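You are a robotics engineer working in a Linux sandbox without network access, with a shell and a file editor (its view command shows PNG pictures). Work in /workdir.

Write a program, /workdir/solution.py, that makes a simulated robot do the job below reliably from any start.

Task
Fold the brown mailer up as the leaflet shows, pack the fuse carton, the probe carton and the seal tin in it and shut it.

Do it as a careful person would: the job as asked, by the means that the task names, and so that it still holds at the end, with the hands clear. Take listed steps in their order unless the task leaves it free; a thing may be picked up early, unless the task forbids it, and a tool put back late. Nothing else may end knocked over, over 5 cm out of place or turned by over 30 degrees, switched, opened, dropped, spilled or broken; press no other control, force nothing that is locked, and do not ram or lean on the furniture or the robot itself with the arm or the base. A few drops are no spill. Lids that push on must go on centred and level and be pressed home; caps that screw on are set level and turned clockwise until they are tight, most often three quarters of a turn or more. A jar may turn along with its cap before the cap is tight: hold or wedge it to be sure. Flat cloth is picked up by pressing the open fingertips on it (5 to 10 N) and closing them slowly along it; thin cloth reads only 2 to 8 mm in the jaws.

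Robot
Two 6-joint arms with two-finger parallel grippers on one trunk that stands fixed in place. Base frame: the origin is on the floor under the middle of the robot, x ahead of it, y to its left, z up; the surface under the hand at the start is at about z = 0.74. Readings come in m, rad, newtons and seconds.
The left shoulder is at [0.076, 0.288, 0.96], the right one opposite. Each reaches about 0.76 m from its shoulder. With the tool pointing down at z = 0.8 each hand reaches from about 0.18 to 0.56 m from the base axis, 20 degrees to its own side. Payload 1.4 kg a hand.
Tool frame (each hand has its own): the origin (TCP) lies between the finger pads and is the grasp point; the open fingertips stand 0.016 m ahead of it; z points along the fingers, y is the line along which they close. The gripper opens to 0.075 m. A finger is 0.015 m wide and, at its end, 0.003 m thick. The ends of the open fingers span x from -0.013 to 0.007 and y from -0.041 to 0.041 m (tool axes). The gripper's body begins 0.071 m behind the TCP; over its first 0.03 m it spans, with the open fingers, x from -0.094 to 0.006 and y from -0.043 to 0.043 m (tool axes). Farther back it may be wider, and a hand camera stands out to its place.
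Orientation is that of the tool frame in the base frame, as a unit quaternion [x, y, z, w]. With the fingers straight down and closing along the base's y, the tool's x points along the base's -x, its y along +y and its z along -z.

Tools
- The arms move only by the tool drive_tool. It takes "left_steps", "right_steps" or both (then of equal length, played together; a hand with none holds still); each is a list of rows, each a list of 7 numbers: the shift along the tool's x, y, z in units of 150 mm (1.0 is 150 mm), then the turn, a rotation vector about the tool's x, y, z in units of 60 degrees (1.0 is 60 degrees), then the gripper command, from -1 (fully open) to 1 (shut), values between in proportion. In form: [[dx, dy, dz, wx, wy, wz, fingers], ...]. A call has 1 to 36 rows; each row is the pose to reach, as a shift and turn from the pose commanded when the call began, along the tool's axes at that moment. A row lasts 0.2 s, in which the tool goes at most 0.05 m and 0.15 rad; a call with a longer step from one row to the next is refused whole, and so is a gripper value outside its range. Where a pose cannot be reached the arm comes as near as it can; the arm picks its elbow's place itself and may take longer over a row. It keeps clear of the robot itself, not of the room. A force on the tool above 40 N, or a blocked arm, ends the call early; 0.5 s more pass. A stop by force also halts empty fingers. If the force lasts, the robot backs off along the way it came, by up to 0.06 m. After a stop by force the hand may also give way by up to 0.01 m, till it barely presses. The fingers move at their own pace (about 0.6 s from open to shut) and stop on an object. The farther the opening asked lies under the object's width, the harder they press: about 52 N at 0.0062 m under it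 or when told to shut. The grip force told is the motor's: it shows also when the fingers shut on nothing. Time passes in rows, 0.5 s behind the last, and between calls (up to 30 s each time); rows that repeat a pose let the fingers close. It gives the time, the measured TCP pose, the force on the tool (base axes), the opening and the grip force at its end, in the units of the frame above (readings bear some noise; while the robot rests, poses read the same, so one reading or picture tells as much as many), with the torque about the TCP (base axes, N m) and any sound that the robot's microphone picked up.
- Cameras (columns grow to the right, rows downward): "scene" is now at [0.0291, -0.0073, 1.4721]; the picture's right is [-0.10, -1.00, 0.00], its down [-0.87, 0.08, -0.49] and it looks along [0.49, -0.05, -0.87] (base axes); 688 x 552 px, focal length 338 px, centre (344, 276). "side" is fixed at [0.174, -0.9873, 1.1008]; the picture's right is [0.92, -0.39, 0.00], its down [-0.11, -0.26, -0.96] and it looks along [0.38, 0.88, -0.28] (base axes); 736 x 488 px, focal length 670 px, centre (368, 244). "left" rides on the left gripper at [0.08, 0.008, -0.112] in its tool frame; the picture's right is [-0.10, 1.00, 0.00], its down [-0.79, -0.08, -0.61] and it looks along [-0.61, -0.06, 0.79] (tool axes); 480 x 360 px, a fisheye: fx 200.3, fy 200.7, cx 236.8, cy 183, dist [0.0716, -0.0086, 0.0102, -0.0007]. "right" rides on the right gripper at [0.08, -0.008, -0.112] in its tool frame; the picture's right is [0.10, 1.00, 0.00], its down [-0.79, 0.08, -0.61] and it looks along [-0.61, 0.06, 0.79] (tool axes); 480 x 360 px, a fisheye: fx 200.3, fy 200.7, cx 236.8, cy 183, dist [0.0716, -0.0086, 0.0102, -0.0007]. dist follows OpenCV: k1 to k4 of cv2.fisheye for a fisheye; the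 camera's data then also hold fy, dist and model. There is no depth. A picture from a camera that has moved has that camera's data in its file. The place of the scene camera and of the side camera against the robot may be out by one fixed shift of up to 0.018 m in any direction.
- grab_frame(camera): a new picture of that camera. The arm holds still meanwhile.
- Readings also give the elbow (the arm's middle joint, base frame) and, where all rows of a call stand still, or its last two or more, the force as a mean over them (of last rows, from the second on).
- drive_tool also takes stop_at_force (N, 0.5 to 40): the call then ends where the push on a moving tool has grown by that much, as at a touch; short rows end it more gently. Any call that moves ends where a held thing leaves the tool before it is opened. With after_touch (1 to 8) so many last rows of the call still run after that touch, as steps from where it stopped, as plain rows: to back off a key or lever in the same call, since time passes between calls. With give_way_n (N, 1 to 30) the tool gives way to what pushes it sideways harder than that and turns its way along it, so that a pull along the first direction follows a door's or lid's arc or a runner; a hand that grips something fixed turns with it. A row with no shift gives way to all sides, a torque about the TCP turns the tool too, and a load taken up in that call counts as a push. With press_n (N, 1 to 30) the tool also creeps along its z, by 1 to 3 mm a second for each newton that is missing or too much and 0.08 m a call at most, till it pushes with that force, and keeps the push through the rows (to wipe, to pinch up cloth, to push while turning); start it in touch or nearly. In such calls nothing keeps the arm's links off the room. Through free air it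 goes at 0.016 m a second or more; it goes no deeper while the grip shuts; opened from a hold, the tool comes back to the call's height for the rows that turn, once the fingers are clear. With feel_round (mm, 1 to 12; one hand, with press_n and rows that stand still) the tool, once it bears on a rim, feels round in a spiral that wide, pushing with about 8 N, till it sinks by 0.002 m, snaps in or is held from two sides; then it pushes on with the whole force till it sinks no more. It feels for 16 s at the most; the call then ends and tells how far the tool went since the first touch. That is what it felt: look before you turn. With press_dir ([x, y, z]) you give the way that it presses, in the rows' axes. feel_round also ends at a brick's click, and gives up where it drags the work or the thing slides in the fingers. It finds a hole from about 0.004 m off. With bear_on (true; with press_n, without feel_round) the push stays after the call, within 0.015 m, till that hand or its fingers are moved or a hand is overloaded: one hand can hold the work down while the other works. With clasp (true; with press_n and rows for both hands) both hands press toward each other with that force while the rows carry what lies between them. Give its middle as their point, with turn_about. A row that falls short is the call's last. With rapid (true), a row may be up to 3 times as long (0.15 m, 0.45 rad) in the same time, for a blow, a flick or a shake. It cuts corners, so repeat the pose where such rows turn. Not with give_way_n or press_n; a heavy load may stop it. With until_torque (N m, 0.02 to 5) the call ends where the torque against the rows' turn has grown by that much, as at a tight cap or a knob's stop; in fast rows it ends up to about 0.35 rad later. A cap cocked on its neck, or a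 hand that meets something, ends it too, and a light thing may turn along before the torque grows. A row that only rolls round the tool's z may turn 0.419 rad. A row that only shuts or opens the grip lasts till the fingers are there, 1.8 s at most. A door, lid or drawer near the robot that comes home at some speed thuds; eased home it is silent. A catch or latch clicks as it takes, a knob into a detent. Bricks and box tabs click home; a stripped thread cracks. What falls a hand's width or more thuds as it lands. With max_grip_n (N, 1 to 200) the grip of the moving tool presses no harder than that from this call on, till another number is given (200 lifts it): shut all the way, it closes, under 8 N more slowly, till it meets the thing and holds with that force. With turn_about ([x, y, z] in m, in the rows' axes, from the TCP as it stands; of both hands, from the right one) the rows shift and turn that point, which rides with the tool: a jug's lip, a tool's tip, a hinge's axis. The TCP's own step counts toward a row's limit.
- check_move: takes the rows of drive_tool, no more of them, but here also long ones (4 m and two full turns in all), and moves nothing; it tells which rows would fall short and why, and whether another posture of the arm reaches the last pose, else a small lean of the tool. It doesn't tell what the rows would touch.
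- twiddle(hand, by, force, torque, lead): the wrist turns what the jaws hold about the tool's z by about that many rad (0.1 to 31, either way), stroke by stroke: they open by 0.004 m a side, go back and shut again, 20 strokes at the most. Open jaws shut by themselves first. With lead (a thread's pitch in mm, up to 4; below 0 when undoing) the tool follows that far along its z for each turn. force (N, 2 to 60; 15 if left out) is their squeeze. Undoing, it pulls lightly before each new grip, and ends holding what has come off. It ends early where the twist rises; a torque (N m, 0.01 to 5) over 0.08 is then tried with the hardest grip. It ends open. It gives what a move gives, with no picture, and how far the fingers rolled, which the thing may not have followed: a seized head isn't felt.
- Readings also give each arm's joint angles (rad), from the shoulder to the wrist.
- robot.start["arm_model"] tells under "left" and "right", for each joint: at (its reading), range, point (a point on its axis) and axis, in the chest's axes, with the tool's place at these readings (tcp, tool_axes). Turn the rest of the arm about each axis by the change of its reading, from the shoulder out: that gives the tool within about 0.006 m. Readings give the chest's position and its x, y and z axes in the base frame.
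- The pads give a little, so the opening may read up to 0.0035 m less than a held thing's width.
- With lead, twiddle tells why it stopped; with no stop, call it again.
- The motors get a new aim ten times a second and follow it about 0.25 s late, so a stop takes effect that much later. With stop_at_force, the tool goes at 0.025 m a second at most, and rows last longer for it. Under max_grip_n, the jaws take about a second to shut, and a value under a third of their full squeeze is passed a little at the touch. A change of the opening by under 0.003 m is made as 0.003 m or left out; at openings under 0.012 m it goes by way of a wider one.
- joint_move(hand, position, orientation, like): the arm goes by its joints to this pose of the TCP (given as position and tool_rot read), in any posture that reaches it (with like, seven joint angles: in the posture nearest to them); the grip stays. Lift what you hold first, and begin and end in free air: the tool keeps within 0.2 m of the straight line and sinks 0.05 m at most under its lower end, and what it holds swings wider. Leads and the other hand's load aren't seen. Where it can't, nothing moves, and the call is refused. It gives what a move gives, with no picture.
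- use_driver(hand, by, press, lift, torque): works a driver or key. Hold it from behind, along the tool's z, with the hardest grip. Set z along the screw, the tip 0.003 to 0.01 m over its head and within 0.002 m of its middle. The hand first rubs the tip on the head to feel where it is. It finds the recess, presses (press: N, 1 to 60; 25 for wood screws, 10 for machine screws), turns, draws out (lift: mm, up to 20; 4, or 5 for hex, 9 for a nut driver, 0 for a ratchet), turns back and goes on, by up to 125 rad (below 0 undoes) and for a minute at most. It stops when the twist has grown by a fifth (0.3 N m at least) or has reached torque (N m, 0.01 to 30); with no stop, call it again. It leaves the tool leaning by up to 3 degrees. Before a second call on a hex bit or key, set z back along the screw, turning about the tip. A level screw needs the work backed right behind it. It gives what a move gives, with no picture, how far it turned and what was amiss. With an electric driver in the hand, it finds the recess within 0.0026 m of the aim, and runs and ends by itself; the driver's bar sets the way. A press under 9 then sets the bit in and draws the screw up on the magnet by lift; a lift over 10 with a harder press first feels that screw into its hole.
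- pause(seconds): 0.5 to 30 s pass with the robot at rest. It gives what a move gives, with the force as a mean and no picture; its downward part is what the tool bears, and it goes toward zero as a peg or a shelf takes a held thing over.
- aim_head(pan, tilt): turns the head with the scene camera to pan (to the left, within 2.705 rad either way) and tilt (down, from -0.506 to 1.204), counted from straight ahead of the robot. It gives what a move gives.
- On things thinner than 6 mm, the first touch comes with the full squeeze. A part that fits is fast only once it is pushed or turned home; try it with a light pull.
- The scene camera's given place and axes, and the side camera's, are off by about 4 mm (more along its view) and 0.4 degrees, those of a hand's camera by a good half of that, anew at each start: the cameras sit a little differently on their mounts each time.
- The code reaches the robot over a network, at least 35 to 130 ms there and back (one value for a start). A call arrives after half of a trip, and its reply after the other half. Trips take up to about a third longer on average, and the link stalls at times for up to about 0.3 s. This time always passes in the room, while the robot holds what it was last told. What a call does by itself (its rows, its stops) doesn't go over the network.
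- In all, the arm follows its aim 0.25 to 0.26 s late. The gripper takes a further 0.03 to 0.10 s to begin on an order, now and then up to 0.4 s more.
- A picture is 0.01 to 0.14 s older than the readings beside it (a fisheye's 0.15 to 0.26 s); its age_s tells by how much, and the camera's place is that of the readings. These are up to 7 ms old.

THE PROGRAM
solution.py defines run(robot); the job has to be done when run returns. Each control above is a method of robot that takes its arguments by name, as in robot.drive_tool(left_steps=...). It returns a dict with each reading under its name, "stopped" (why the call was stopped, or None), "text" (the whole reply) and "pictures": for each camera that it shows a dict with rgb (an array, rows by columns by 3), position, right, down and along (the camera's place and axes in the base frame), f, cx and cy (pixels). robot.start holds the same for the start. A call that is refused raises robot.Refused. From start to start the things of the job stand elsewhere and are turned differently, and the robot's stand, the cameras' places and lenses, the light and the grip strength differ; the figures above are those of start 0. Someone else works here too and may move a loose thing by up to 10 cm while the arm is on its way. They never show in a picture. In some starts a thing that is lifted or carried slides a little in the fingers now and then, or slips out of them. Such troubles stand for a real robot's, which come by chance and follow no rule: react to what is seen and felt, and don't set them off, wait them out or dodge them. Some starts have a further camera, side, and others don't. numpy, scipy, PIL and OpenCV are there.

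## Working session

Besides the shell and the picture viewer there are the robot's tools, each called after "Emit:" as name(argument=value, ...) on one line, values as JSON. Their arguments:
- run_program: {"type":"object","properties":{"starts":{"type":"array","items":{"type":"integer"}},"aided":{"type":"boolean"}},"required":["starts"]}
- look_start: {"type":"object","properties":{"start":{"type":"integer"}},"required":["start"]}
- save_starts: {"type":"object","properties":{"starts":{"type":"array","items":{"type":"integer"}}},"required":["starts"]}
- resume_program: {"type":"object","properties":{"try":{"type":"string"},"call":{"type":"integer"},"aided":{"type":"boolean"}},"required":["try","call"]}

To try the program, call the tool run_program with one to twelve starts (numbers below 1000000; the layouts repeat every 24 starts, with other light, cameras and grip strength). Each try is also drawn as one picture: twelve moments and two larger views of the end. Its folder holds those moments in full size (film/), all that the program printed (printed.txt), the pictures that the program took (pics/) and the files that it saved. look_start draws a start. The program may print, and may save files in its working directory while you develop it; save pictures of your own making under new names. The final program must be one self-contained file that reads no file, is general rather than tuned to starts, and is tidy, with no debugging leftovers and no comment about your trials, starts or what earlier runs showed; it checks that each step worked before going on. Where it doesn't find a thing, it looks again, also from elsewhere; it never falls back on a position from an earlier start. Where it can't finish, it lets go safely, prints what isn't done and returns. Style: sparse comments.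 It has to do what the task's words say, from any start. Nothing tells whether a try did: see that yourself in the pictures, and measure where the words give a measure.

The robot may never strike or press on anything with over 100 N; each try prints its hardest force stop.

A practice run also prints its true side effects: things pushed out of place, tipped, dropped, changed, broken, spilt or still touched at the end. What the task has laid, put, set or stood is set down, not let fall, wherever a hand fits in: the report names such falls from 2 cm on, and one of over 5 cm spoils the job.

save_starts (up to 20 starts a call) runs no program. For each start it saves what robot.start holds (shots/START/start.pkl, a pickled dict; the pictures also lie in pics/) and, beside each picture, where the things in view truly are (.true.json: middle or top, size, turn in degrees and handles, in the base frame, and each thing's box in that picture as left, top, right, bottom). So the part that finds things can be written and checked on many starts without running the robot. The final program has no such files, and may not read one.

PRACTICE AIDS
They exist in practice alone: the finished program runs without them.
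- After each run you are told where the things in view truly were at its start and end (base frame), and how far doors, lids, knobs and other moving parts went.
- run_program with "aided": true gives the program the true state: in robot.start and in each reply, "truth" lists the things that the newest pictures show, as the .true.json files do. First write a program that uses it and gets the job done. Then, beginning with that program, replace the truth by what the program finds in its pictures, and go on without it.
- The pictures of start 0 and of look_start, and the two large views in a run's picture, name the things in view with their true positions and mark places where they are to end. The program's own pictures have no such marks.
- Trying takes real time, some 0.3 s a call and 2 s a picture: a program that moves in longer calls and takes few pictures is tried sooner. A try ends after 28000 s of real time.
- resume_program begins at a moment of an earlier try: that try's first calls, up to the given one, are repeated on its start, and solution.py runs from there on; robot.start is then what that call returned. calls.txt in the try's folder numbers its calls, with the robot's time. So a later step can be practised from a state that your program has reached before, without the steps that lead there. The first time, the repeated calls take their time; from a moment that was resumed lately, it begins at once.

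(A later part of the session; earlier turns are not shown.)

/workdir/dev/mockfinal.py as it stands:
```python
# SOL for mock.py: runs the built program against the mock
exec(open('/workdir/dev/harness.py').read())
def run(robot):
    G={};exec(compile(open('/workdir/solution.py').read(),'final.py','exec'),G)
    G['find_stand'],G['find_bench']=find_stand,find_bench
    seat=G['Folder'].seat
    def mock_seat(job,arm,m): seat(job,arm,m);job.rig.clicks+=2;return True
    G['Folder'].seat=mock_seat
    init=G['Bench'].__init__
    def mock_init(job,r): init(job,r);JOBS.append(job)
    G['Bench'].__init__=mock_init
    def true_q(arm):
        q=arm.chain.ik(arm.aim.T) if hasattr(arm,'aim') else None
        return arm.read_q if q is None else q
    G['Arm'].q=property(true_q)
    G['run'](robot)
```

```bash
cd /workdir/dev; python3 build.py; wc /workdir/solution.py; grep -n STRETCH /workdir/solution.py
```

```text
2493 lines, longest 128
  2493  14830 119047 /workdir/solution.py
1862:STRETCH = 25.0  # the reach that an arm must have to spare at a grasp
1937:                if not arm.reaches(aim.shifted(35 * EZ + STRETCH * unit(start[:3, 3] - arm.chain.points[0]))):
```

```bash
cd /workdir/dev; (SOL=/workdir/dev/mockfinal.py OMP_NUM_THREADS=1 DOG=400 timeout 420 python3 mock.py 20 > /tmp/m20.txt 2>&1 &) ; SOL=/workdir/dev/mockfinal.py OMP_NUM_THREADS=1 DOG=400 timeout 420 python3 mock.py 3 > /tmp/m3.txt 2>&1; sleep 15; tail -n 8 /tmp/m20.txt; echo; tail -n 8 /tmp/m3.txt
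```

```text
The mailer is folded, packed and shut.
 cpu 77.02774214744568

The mailer is folded, packed and shut.
 cpu 76.67475891113281
```

```bash
cd /workdir/dev; cat src/k_pack.py src/z_job.py
```

```text
GRIP = 10.0
STRETCH = 25.0  # the reach that an arm must have to spare at a grasp


def grasp(T, width, lean, slide, skew=0.0, tilt=0.0):
    """The aim for jaws across an item at the pose T, with the fingers leaning along its x."""
    R = T[:3, :3] @ rot(EZ, skew) @ rot(EX, tilt) @ pointing(EX, lean, -EX)
    return aim_at(apply(T, (slide, 0, 2.5 + 8.5 * abs(sind(lean)) + width / 2 * abs(sind(tilt)))), R, width)


class Packer(Closer):
    """The ways of finding and moving the things that go into the mailer."""

    def in_tray(self, item):
        x, y, _ = apply(inv(self.box.T), item.T[:3, 3])
        return abs(x) < FLOOR_X and abs(y) < FLOOR_Y

    def find(self, items, *names, reach=np.inf):
        """Updates items from new pictures, looking no farther than reach from where they were."""
        pics = [self.eyes.picture(name) for name in names or ["scene"]]
        frames = self.box.frames()
        walls = [apply(frames[k], [(*p, 0) for p in PANELS[k][3]])
                 for k in ("front", "outer+", "outer-") if self.box.angles[k] > 60]
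        for pic in pics:
            pic.hide([stand_piece(self.stand)] + walls, 1)
        for item in items:
            old, item.T, item.packed = item.T, find_item(pics, item, self.limits, reach), False
            if item.T is None:
                continue
            if old is not None and abs(wrap(yaw_of(item.T) - yaw_of(old))) > 90:
                item.T = item.T @ pose(R=rot(EZ, 180))
            if walls and self.in_tray(item):
                x, y, _ = apply(inv(self.box.T), item.corners()).T
                item.T[2, 3] += 2 * HALF
                item.packed = np.abs(x).max() < 82 and -53 < y.min() and y.max() < 66
        self.note("found")
        return all(item.T is not None for item in items)

    def seek(self, item):
        """Finds an item anew, if need be with the hands' cameras from several places."""
        if self.find([item], reach=130):
            return
        self.park()
        if self.find([item]):
            return
        for x, y in ((330, 60), (330, 380), (420, 250)):
            for arm in self.rig.arms.values():
                self.travel(arm, Aim(pose((x, arm.side * y, BENCH + 290), pointing(EX, 25, -EX)), OPEN))
                seen = self.find([item], arm.name)
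                self.park(arm)
                if seen:
                    return
        raise Failed(f"the {item.name} is nowhere to be seen")

    def choose_grasp(self, arm, item, goals):
        """A grasp that has room where the item lies and along one of the goals, each a list of its poses."""
        start, item.T = item.T, None
        things = self.around(arm)
        item.T, width = start, item.size[1]
        if item.round:
            headings, slides, tilts = range(0, 360, 20), [0], [0]
        else:
            headings, slides, tilts = (0, 180), (0, -10, 10, -22), (0, -8, 8)
        options = list(product(headings, (22, 12, 32, 2, 42, -10, -22, -32), (24, 12), slides, (0, -14, 14, -26, 26), tilts))

        def cost(option):
            _, lean, spare, slide, skew, tilt = option
            return 0.05 * abs(lean - 20) - 0.15 * spare + 0.1 * abs(slide) + 0.25 * abs(skew) + 0.35 * abs(tilt)

        for need in (9, 4, 0, -5):
            ends = {}
            for heading, lean, spare, slide, skew, tilt in sorted(options, key=cost):
                turned = pose(R=rot(EZ, heading))
                opening = min(width / cosd(skew) + spare + 0.6 * abs(skew), OPEN)
                aim = grasp(start @ turned, opening, lean, slide, skew, tilt)
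                if any(self.room(arm, aim.shifted(height * EZ), things) < max(need, 0) for height in (0, 35)):
                    continue
                if not arm.reaches(aim.shifted(35 * EZ + STRETCH * unit(start[:3, 3] - arm.chain.points[0]))):
                    continue
                if (lean, slide) not in ends:
                    ways = ([grasp(T, width + 7, lean, slide) for T in goal] for goal in goals)
                    roomy = (way for way in ways if all(self.room(arm, end, things) >= need - 6 for end in way))
                    ends[lean, slide] = next(roomy, None)
                if ends[lean, slide]:
                    return aim, ends[lean, slide]
        return None

    def touch_down(self, arm, aim):
        """Lowers a hand in steps till it no longer follows, and takes the weight off its fingertips."""
        self.arrive(arm, aim.shifted(30 * EZ), aim.shifted(20 * EZ), speed=40, still=2, within=16)
        lag = arm.spot() - arm.aim.spot()
        lags = [lag[2]] * 2
        for depth in range(-6, 20, 4):
            lower = aim.shifted(-lag - depth * EZ)
            if depth > -6 and not arm.reaches(lower):
                break
            self.move(arm, lower, speed=30, still=2)
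            lags.append((arm.spot() - arm.aim.spot())[2])
            if lags[-1] - lags[-2] > (2.4 if depth > -6 else 6):
                break
        self.note("down " + " ".join(f"{v:.1f}" for v in lags), arm)
        self.move(arm, arm.aim.shifted((lags[-1] - lags[-3] + 0.5) * EZ), still=0)

    def pick(self, arm, item, aim):
        planned = item.T
        self.travel(arm, aim.shifted(35 * EZ))
        if not self.find([item], "scene", arm.name, reach=150):
            raise Moved(f"the {item.name} is gone")
        if item.round:
            item.T[:3, :3] = planned[:3, :3]
        shift, turn = gap(planned, item.T)
        if shift > 15 or turn > 15:
            raise Moved(f"the {item.name} has moved")
        aim = aim.but(T=item.T @ inv(planned) @ aim.T)
        arm.engaged, item.misses = True, item.misses + 1
        self.touch_down(arm, aim)
        self.grip(arm, GRIP)
        self.note("gripped", arm)
        arm.cargo = balls(apply(inv(arm.T), item.balls()[:, :3]), item.size[2] / 2)
        item.T, item.packed = None, False
        self.check_hold(arm, item)
        item.misses = 0
        self.move(arm, arm.aim.shifted(35 * EZ), resume=0)

    def check_hold(self, arm, item):
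        if not -7 < arm.width - item.size[1] < 4:
            raise Failed(f"the {item.name} is not in the jaws")

    def shift_item(self, arm, item, goals, by_way_of=None):
        """Picks an item up and sets it down along one of the goals; tells whether a grasp was found for that."""
        chosen = self.choose_grasp(arm, item, goals) if item.misses < 2 else None
        if chosen is None:
            return False
        aim, way = chosen
        held = [end.but(width=0.0) for end in way]
        try:
            self.pick(arm, item, aim)
            if by_way_of is not None:
                low = held[0].shifted(by_way_of - held[0].spot())
                if self.room(arm, low, self.around(arm)) > 25:
                    self.travel(arm, low)
            self.check_hold(arm, item)
            self.travel(arm, held[0])
            self.check_hold(arm, item)
            if by_way_of is not None:
                self.confirm(arm, 7.0)
            self.move(arm, *held[1:], held[-1].shifted(-5 * EZ), speed=50, still=2, resume=0)
            self.note("set down", arm)
            eased = arm.aim.shifted((arm.spot() - arm.aim.spot()) * 0.8 * EZ)
            self.move(arm, eased, eased.but(width=way[-1].width), still=4)
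            item.T = flat_pose(*way[-1].spot()[:2], 0)
            above = way[0].shifted((way[-1].spot() - way[1].spot()) * (1, 1, 0))
            self.move(arm, way[-1].shifted(25 * EZ), above, max_grip_n=200)
            arm.engaged = False
        except Failed:
            item.astray = True
            self.put_back(arm, item)
            raise
        finally:
            arm.cargo = None
        return True

    def put_back(self, arm, item):
        """Sets down whatever a hand may still hold, at a free place on the bench."""
        if arm.cargo is not None and arm.width > 8:
            hand = arm.aim.but(force=(0, 0, 0))
            above = hand.shifted(self.parking(arm, item)[0][0][:3, 3] + 5 * EZ - hand.spot())
            self.travel(arm, above)
            self.move(arm, above.shifted(-38 * EZ), speed=40, resume=0)
        self.free(arm)

    def parking(self, arm, item, zone=None):
        """Goals for an item on its own side of the bench, clear of the other things and of a zone."""
        (near, _), (right, left) = self.limits
        others = [other.balls() for other in self.items if other is not item and other.T is not None]
        others = np.vstack([self.standing, card_balls(self.box), *others])
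        found = []
        for x, y in product(np.arange(near + 70, near + 330, 20), arm.side * np.arange(330, 660, 20)):
            outward = yaw_of(pose(R=axes(EZ, vec(x, y, 0) - arm.chain.points[0])))
            for turn in (0, -40, 40):
                T = flat_pose(x, y, outward + turn)
                corners = item.corners(T)
                if corners[:, 1].min() < right + 25 or corners[:, 1].max() > left - 25 or apart(item.balls(T), others) < 40:
                    continue
                if zone is None or (corners[:, :2] @ zone[:, :2].T + zone[:, 2]).max(1).min() > 10:
                    found.append((np.hypot(x - 330, abs(y) - 400) + 0.3 * abs(turn), [pose(35 * EZ) @ T, T]))
        if not found:
            raise Failed(f"there is no free place for the {item.name}")
        return [goal for _, goal in sorted(found, key=lambda pair: pair[0])[:60]]

    def draw(self, arm, item, by):
        """Drags an item under a fingertip."""
        start, item.T = item.T, None
        things = self.around(arm)
        item.T, item.misses = start, 0
        places = [apply(start, (0, 0, item.size[2])) + 8 * unit(by) + t * by for t in np.linspace(0, 1, 5)]
        ways = [self.dragging(arm, places, lean, camera) for lean in (35, 45, 55, 62, 0, -20, -35) for camera in (0, -90, 90)]
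        way = max(ways, key=lambda way: min(10, *[self.room(arm, aim, things) for aim in way + [way[0].shifted(20 * EZ)]]))
        self.travel(arm, way[0].shifted(20 * EZ))
        arm.engaged = True
        self.move(arm, way[0], way[0].but(force=-3 * EZ), *[aim.but(force=1.2 * unit(by) - 3 * EZ) for aim in way], speed=40)
        self.free(arm)

    def hand_for(self, item):
        return self.rig.left if item.T[1, 3] > (60 if item.round else -60) else self.rig.right

    def set_aside(self, item, zone=None):
        """Puts an item at a free place; one that can't be grasped where it lies is drawn within easy reach."""
        arm = self.hand_for(item)
        self.park(self.rig.other(arm))
        if not self.shift_item(arm, item, self.parking(arm, item, zone)):
            inward = (arm.chain.points[0] - item.T[:3, 3]) * (1, 1, 0)
            self.draw(arm, item, 100 * unit(inward) * np.sign(np.linalg.norm(inward) - 300))

    def pack(self, item, lowered_at, ends_at):
        """Lowers an item into the tray where there is room and slides it up to its place.

        The tin is taken across the tray and goes in tilted, which keeps the wrist off the upright lid."""
        arm, height = self.hand_for(item), 2 * HALF
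        heading, y, tilt = (180, 20, 18) if item.round else (90, 4, 0)
        item.packed = item.astray = False
        self.find([other for other in self.items if other.packed], reach=130)
        for other in self.items:
            if other.packed and apart(other.balls(), item.balls(self.box.T @ flat_pose(lowered_at, y, 90, height))) < -4:
                lowered_at = ends_at = apply(inv(self.box.T), other.T[:3, 3])[0]
                height += other.size[2]
        height += item.size[1] / 2 * sind(tilt)
        gliding = height + (2 if item.round else 6)
        way = ((lowered_at, y - 12 - 0.7 * tilt, 95), (lowered_at, y - tilt / 3, height + 26), (lowered_at, y, gliding),
               (ends_at, y, gliding), (ends_at, y, height))
        goal = [self.box.T @ pose(place, rot(EX, tilt) @ rot(EZ, heading)) for place in way]
        self.park(self.rig.other(arm))
        if self.shift_item(arm, item, [goal], None if self.in_tray(item) else self.box.at(-arm.side * 220, -15, 40)):
            return
        if self.in_tray(item):
            self.draw(arm, item, (self.box.at(0.8 * ends_at, 8) - item.T[:3, 3]) * (1, 1, 0))
        else:
            self.set_aside(item)


PIVOT = vec(0, 55, 0)
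BLANK = np.vstack([ring for _, ring in RIMS.values()])
WORK_ZONE = block((200, 600), (-365, 330), [BENCH])


class Job(Packer):
    """The job, step by step; each step is checked in pictures and repeated where it fell short."""

    station = None

    def step(self, what, act, check, tries=3):
        left = 3 * tries
        while left > 0:
            try:
                self.keep_station()
                act()
            except Moved:
                left -= 1
                continue
            except Failed as trouble:
                print(f"Trying to {what}: {trouble}.")
                self.park()
            left -= 3
            self.note(what)
            try:
                done = check()
            except Failed:
                self.park()
                done = check()
            if done:
                return
        raise Failed(f"could not {what}")

    def shows(self, arm, crease, least, low, high, **more):
        return self.look("scene", arm.name, scan={crease: (low, high)}, **more).angles[crease] >= least

    def from_side(self, arm, **more):
        """Looks at the mailer with a hand's camera from that hand's side."""
        self.free(arm)
        self.travel(arm, aim_at(self.box.at(-arm.side * 200, -20, 160), *self.axes(arm.side, (10, 40, 190)), OPEN))
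        return self.look("scene", arm.name, **more)

    def survey(self):
        self.park()
        for pan in (0.0, 0.35, -0.35, 0.0):
            self.rig.take(self.robot.aim_head(pan=pan, tilt=1.05))
            pic = self.eyes.picture("scene")
            self.box = self.box or find_blank([pic])
            self.stand = find_stand(pic) if self.stand is None else self.stand
            if self.box and self.stand is not None:
                break
        else:
            raise Failed("could not find the blank and the leaflet's stand")
        if pan:
            self.rig.take(self.robot.aim_head(pan=0.0, tilt=1.05))
        self.look(shift=20)
        self.calibrate(6)
        self.park()
        self.look()
        pic = self.pics[0]
        self.stand = next(T for T in (find_stand(pic), self.stand) if T is not None)
        near, left = find_bench(pic)
        self.limits = (near, near + 560), (apply(self.stand, BOARD[0] * EX)[1] - 40, left)
        self.standing = stand_balls(self.stand)
        for item in self.items:
            self.seek(item)

    def clearance(self, T, things):
        """How far the flat blank keeps from things and from the robot, and its middle from the bench's near edge."""
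        rim, low = apply(T, BLANK), things[things[:, 2] < BENCH + 15]
        return min(apart(balls(rim, 0), low), rim[:, 0].min() - 85, apply(T, PIVOT)[0] - self.limits[0][0] - 45)

    def first_station(self):
< truncated lines 316-317 >
... 28))

    def course(self, goal, things):
        """Poses that take the flat blank to a goal, clear of things and within easy reach (A* on a lattice)."""
        def placed(cell):
            R = rot(EZ, yaw_of(goal) + 7.5 * cell[2])
            return pose(apply(goal, PIVOT) + 15 * vec(*cell[:2], 0) - R @ PIVOT, R)

        def length(cell):
            return hypot(15 * cell[0], 15 * cell[1], 25 * cell[2])

        x, y, _ = (apply(self.box.T, PIVOT) - apply(goal, PIVOT)) / 15
        queue, ways = [(0, 0, (round(x), round(y), round(wrap(yaw_of(self.box.T) - yaw_of(goal)) / 7.5)), None)], {None: []}
        while (0, 0, 0) not in ways:
            _, cost, cell, before = heappop(queue)
            if cell in ways:
                continue
            T = placed(cell)
            ways[cell] = ways[before] + [T]
            toll = 1 + (max(0, 45 - self.clearance(T, things)) / 12) ** 2 + (hypot(*apply(T, PIVOT)[:2] - (380, 30)) / 130) ** 2
            for move in product((-1, 0, 1), repeat=3):
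                after = (cell[0] + move[0], cell[1] + move[1], (cell[2] + move[2] + 24) % 48 - 24)
                total = cost + toll * length(move)
                if after not in ways:
                    heappush(queue, (total + length(after), total, after, cell))
        return ways[0, 0, 0]

    def clear_bench(self):
        """Sets the items aside that lie where the blank will pass or the hands will work."""
        swept = [apply(T, 1.12 * BLANK) for T in self.course(self.first_station(), self.standing)]
        zone = ConvexHull(np.vstack([WORK_ZONE] + swept)[:, :2]).equations

        def clear(item):
            return (item.corners()[:, :2] @ zone[:, :2].T + zone[:, 2]).max(1).min() > 0

        def seen_clear(item):
            self.park()
            self.seek(item)
            return clear(item)

        for item in sorted(self.items, key=lambda item: item.T[0, 3]):
            if not clear(item):
                self.step(f"set the {item.name} aside", lambda: self.set_aside(self.known(item), zone),
                          partial(seen_clear, item), 7)

    def known(self, item):
        if item.T is None:
            self.seek(item)
        return item

    def slide_toward(self, goal):
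        """One leg of the way on which the mailer, still mostly flat, is slid to a pose."""
        start, things, (left, right) = self.box.T, self.fixtures, self.rig.arms.values()
        flat = self.box.angles["back"] < 20
        course = self.course(goal, things) if flat else swing(start, goal, PIVOT)
        shifts = [apply(T, PIVOT) - apply(start, PIVOT) for T in course]
        too_far = (i for i, T in enumerate(course) if np.linalg.norm(shifts[i]) > 200 or gap(start, T)[1] > 62)
        last = next(too_far, len(course)) - 1
        picks = sorted({last * k // 4 for k in (4, 3, 2)}, reverse=True)
        legs = [(i, course[i], [left, right]) for i in picks]
        legs += [(i, pose(shifts[i]) @ start, arms) for i in picks for arms in ([left, right], [left], [right])]
        for i, end, arms in legs + [(last // 4, course[last // 4], [left, right])]:
            poses = swing(start, end, PIVOT)
            need = min([18] + [self.clearance(T, things) - 4 for T in [start] + course[:i + 1]])
            if max(gap(start, end)) < 2 or flat and min(self.clearance(T, things) for T in poses) < need:
                continue
            if self.slide(poses, arms):
                return
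        raise Failed("no place on the card suits the fingers")

    def bring(self, goal, near=14.0):
        """Moves the mailer to a pose by the means that suit its state."""
        def there():
            shift, turn = gap(self.box.T, goal)
            return max(shift, 3.5 * turn) < near + 4 * max(len(legs) - 4, 0)

        def leg():
            legs.append(self.box.T)
            if self.box.angles["front"] > 55:
                right_only = self.box.angles["outer-"] < 80 < self.box.angles["outer+"]
                self.hold_wall(self.rig.right if right_only else self.rig.left, 0, goal)
            else:
                self.slide_toward(goal)

        def seen_there():
            self.park()
            self.look(shift=20)
            return there()

        self.station, legs = None, []
        if not there():
            self.step("move the mailer", leg, seen_there, 10)
        self.station = goal

    def keep_station(self):
        if self.station is not None and self.box.angles["lid"] < 30:
            shift, turn = gap(self.box.T, self.station)
            if shift > 35 or turn > 12:
                self.park()
                self.bring(self.station)

    def raise_back(self):
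        """With the lid to the right: starts the front wall and the tuck flap, and folds the back wall up."""
        left, right = self.rig.arms.values()

        def start_front():
            self.hold(right, -25, -15, self.axes(-1, (-80, 50, 180)), 16)
            self.pry(left, "front", (-25, -129.3), {"front": 52}, 10, self.axes(-1, (90, 9, 180), (90, -5, 180)))

        def start_tuck():
            self.hold(left, 0, 195, self.axes(-1, (110, 55, 200)), 14)
            self.pry(right, "tuck", (0, TUCK_END), {"tuck": 46}, 10, self.axes(-1, (-90, 9, 180), (-90, -5, 180)))

        def lift_back():
            self.hold(left, 0, 20, self.axes(-1, (80, 50, 180)), 14)
            angles = np.linspace(self.box.angles["back"], 85, 12)
            way = self.get_under(right, "back", "tuck", (0, TUCK_END - 18), angles, self.axes(-1, (-90, 50, 180)), {"lid": 7})
            self.fold_along(right, way, angles, "back", 0)

        def crease_back():
            self.hold(left, 0, -48, self.axes(-1, (73, 65, 173)), 16, self.box.but({"back": LIMIT, "front": 0}))
            keys = self.axes(-1, (-87, 73, -170), (-90, 45, 180), (-49, 26, -173))
            self.crease(right, "back", "lid", (0, 200), keys, 20, bent={"lid": self.box.angles["lid"] + 5})
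            self.withdraw(left, self.box.dir(0, -25, 25))
            self.park(left)

        flaps = {"lid": 4, "tuck": 4}
        self.step("start the front wall", start_front, partial(self.shows, left, "front", 11, 0, 40), 4)
        self.step("start the tuck flap", start_tuck, partial(self.shows, right, "tuck", 11, 0, 30), 4)
        self.step("lift the back wall", lift_back, partial(self.shows, right, "back", 20, 0, 60, loose=flaps))
        self.step("fold the back wall", crease_back, partial(self.shows, right, "back", 68, 20, 100, loose=flaps))

    def turn_to_front(self):
        goal = flat_pose(440, 0, -90)

        def turned():
            self.park()
            return gap(self.look(shift=20, loose={"back": 4, "lid": 3, "front": 3}).T, goal)[1] < 25

        self.station = None
        self.step("turn the mailer", lambda: self.lead_by_tuck(self.rig.right, pose(-6 * EX) @ goal), turned, 2)
        self.bring(goal, 22.0)

    def raise_front(self):
        left, right = self.rig.arms.values()

        def crease_front():
            self.hold(left, 0, 26, self.axes(1, (16, 31, 167)), 14, *[self.box.but({"front": a}) for a in (105, 120, 138)])
            angles = np.linspace(self.box.angles["front"], 138, 12)
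            keys = self.axes(1, (97, 35, -37), (130, 65, -46), (169, 69, 36))
            self.fold_along(right, self.get_under(right, "front", "front", (69, -116), angles, keys), angles, "front", 20)

        self.step("fold the front wall", crease_front, partial(self.shows, right, "front", 55, 0, 81, loose={"back": 4}))

    def fold_ears(self, arm):
        m = -arm.side

        def fold(wall, ear):
            self.hold(self.rig.other(arm), -m * 15, 0, self.axes(m, (2, 40, 181)), 12)
            if wall == "front":
                y, end, keys = -84, 128, self.axes(m, (170, 60, -56), (158, 57, -76), (169, 40, -90))
            else:
                y, end, keys = 84, LIMIT, self.axes(m, (167, 59, -87), (131, 38, -102), (108, 29, -113))
            self.crease(arm, ear, ear, (m * 140, y), keys, 5, end, {wall: self.box.angles[wall] + 2}, 0.7)

        def folded(ear):
            return self.from_side(arm, scan={ear: (0, 100)}, loose={"front": 3, "back": 3}).angles[ear] >= 55

        for wall in ("front", "back"):
            ear = wall + "_ear" + SIDE[m]
            self.step(f"fold the {arm.name} {wall} ear", partial(fold, wall, ear), partial(folded, ear))

    def roll_side(self, arm):
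        m, other = -arm.side, self.rig.other(arm)
        outer, top, inner = list(rolled(m))[:3]
        clicks, first = self.rig.clicks, self.box.angles["outer" + SIDE[-m]] < 80

        def hold_floor():
            self.hold(other, -m * 15, 0, self.axes(m, (12, 37, 175)), 15, self.box, self.box.but({outer: 100, inner: 80}))

        def start():
            hold_floor()
            self.pry(arm, inner, (m * EDGE_X, 0), {inner: 46}, 9, self.axes(m, (110, 25, -90), (90, 30, -90)))

        def lift():
            hold_floor()
            angles = np.r_[np.linspace(self.box.angles[outer], 88, 10), 90, 90, 90]
            bent, widths = {inner: 11, top: np.r_[[20] * 10, 32, 44, 56]}, np.r_[[36] * 9, 32, 24, 12, 4]
            keys = self.axes(m, (168, 53, -94), (161, 50, -96), (148, 48, -103), (150, 64, -100))
            self.fold_along(arm, self.get_under(arm, outer, inner, (m * 222, 0), angles, keys, bent, widths), angles, outer, 3)
            self.box = self.box.but({top: 26, inner: 5})

        def lifted():
            guesses = [{outer: a, top: 26 if a > 25 else 8} for a in range(0, 61, 4)]
            return self.look("scene", arm.name, guesses=guesses, loose={outer: 4, top: 2}).angles[outer] >= 30

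        def unknowns():
            folds = ((26, 5), (38, 30), (40, 62), (53, 42), (53, 62))
            guesses = [{outer: 88, top: 72, inner: 105}]
            guesses += [{outer: a, top: b, inner: c} for a in (35, 43, 51, 59) for b, c in folds]
            return dict(guesses=guesses, loose={outer: 5, top: 3, inner: 8, "front": 4, "back": 4})

        def right_walls():
            for wall in WALLS:
                self.right_wall(other, -m, wall)

        def roll():
            self.free(other)
            if first:
                right_walls()
                self.hold(other, -m * 55, 0, self.axes(m, (30, 20, 180)), 13)
            else:
                self.hold_wall(other, -m)
            if self.from_side(arm, **unknowns()).angles[outer] > 80:
                above = self.astride(arm, m, 36.0)
                self.approach(arm, above, 55 * EZ - 30 * above.T[:3, 2])
            elif not self.roll_in(arm, m):
                raise Failed("the wall stuck")
            if self.seat(arm, m) and first:
                right_walls()

        def locked():
            self.park()
            if self.rig.clicks >= clicks + 2:
                self.box = self.box.but(rolled(m) | {"front": 87, "back": 87})
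                return self.look(loose={"front": 2, "back": 2})
            if self.box.angles[outer] > 80:
                self.box = self.box.but(dict(zip(rolled(m), (51, 45, 62, 81, 81))))
            self.look(**unknowns())
            return False

        self.step(f"start the {arm.name} side", start, partial(self.shows, arm, inner, 8, 0, 40, loose={outer: 3}), 7)
        self.step(f"lift the {arm.name} side", lift, lifted)
        self.step(f"roll the {arm.name} side in", roll, locked, 4)

    def fill(self):
        def seen_packed(item):
            self.park()
            self.look()
            self.seek(item)
            return item.packed and not item.astray

        self.bring(flat_pose(390, 0, -90))
        for item, places in zip(self.items, ((-34, -42), (17, -4), (55, 48))):
            self.seek(item)
            self.step(f"pack the {item.name}", lambda: self.pack(self.known(item), *places), partial(seen_packed, item), 7)

    def shut(self):
        left, right = self.rig.arms.values()

        def fold_wing(arm):
            m = -arm.side
            self.hold_wall(self.rig.other(arm), 0)
            self.look("scene", self.rig.other(arm).name)
            self.fold_wing(arm, m, self.axes(m, (175, 59, -105), (166, 65, -84), (132, 75, -78)))

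        def square(wing):
            self.park()
            return self.look(scan={wing: (0, 120)}, loose={"lid": 6, "tuck": 4, wing: 6}).angles[wing] >= 90

        def tuck_in():
            self.park(right)
            if self.box.angles["lid"] < 33:
                self.lower_lid(left, self.axes(-1, (180, 45, -90)), 76)
                self.look("scene", "left", scan={"lid": (0, 60)}, loose={"tuck": 8})
            self.back_up(left, self.axes(1, (-15, 52, 180)))
            self.tuck_in(right)

        def tucked():
            if left.engaged:
                self.withdraw(left)
            shapes = (20, 60), (32, 60), (42, 60), (50, 68), (60, 105), (70, 102), (80, 96)
            guesses = [{"lid": a, "tuck": b} for a, b in shapes]
            angle = self.from_side(left, guesses=guesses, loose={"lid": 8, "tuck": 8}).angles["tuck"]
            self.park(left)
            return angle > 85

        def closed():
            self.park()
            self.look()
            angle = self.from_side(left, scan={"lid": (30, 92)}).angles["lid"]
            self.park()
            return angle > 84

        for arm in (right, left):
            self.step(f"fold the {arm.name} wing", partial(fold_wing, arm), partial(square, "wing" + SIDE[-arm.side]))
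        self.step("fold the tuck flap", lambda: self.fold_tuck(left, self.axes(-1, (180, 45, -90))),
                  partial(self.shows, left, "tuck", 48, 10, 80, loose={"lid": 8}))
        self.step("tuck the flap in", tuck_in, tucked, 4)
        self.step("press the lid shut", lambda: self.press_shut(right, self.axes(1, (140, 35, -40)), 10), closed)

    def stages(self):
        left, right = self.rig.arms.values()
        return [
            ("finding the things", self.survey),
            ("making room", self.clear_bench),
            ("placing the blank", lambda: self.bring(self.first_station())),
            ("calibrating", lambda: self.calibrate(3)),
            ("the back wall", self.raise_back),
            ("turning the mailer", self.turn_to_front),
            ("the front wall", self.raise_front),
            ("the right ears", lambda: self.fold_ears(right)),
            ("the left ears", lambda: self.fold_ears(left)),
            ("the right side", lambda: self.roll_side(right)),
            ("the left side", lambda: self.roll_side(left)),
            ("packing", self.fill),
            ("shutting the lid", self.shut),
        ]


def run(robot):
    job = Job(robot)
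    stages = job.stages()
    try:
        while stages:
            stages[0][1]()
            stages.pop(0)
        print("The mailer is folded, packed and shut.")
    except Exception as trouble:
        print(f"Stopped: {trouble}. Not done: {', '.join(name for name, _ in stages)}.")
        try:
            job.park()
        except (Failed, robot.Refused):
            print("The hands could not be taken back.")
```

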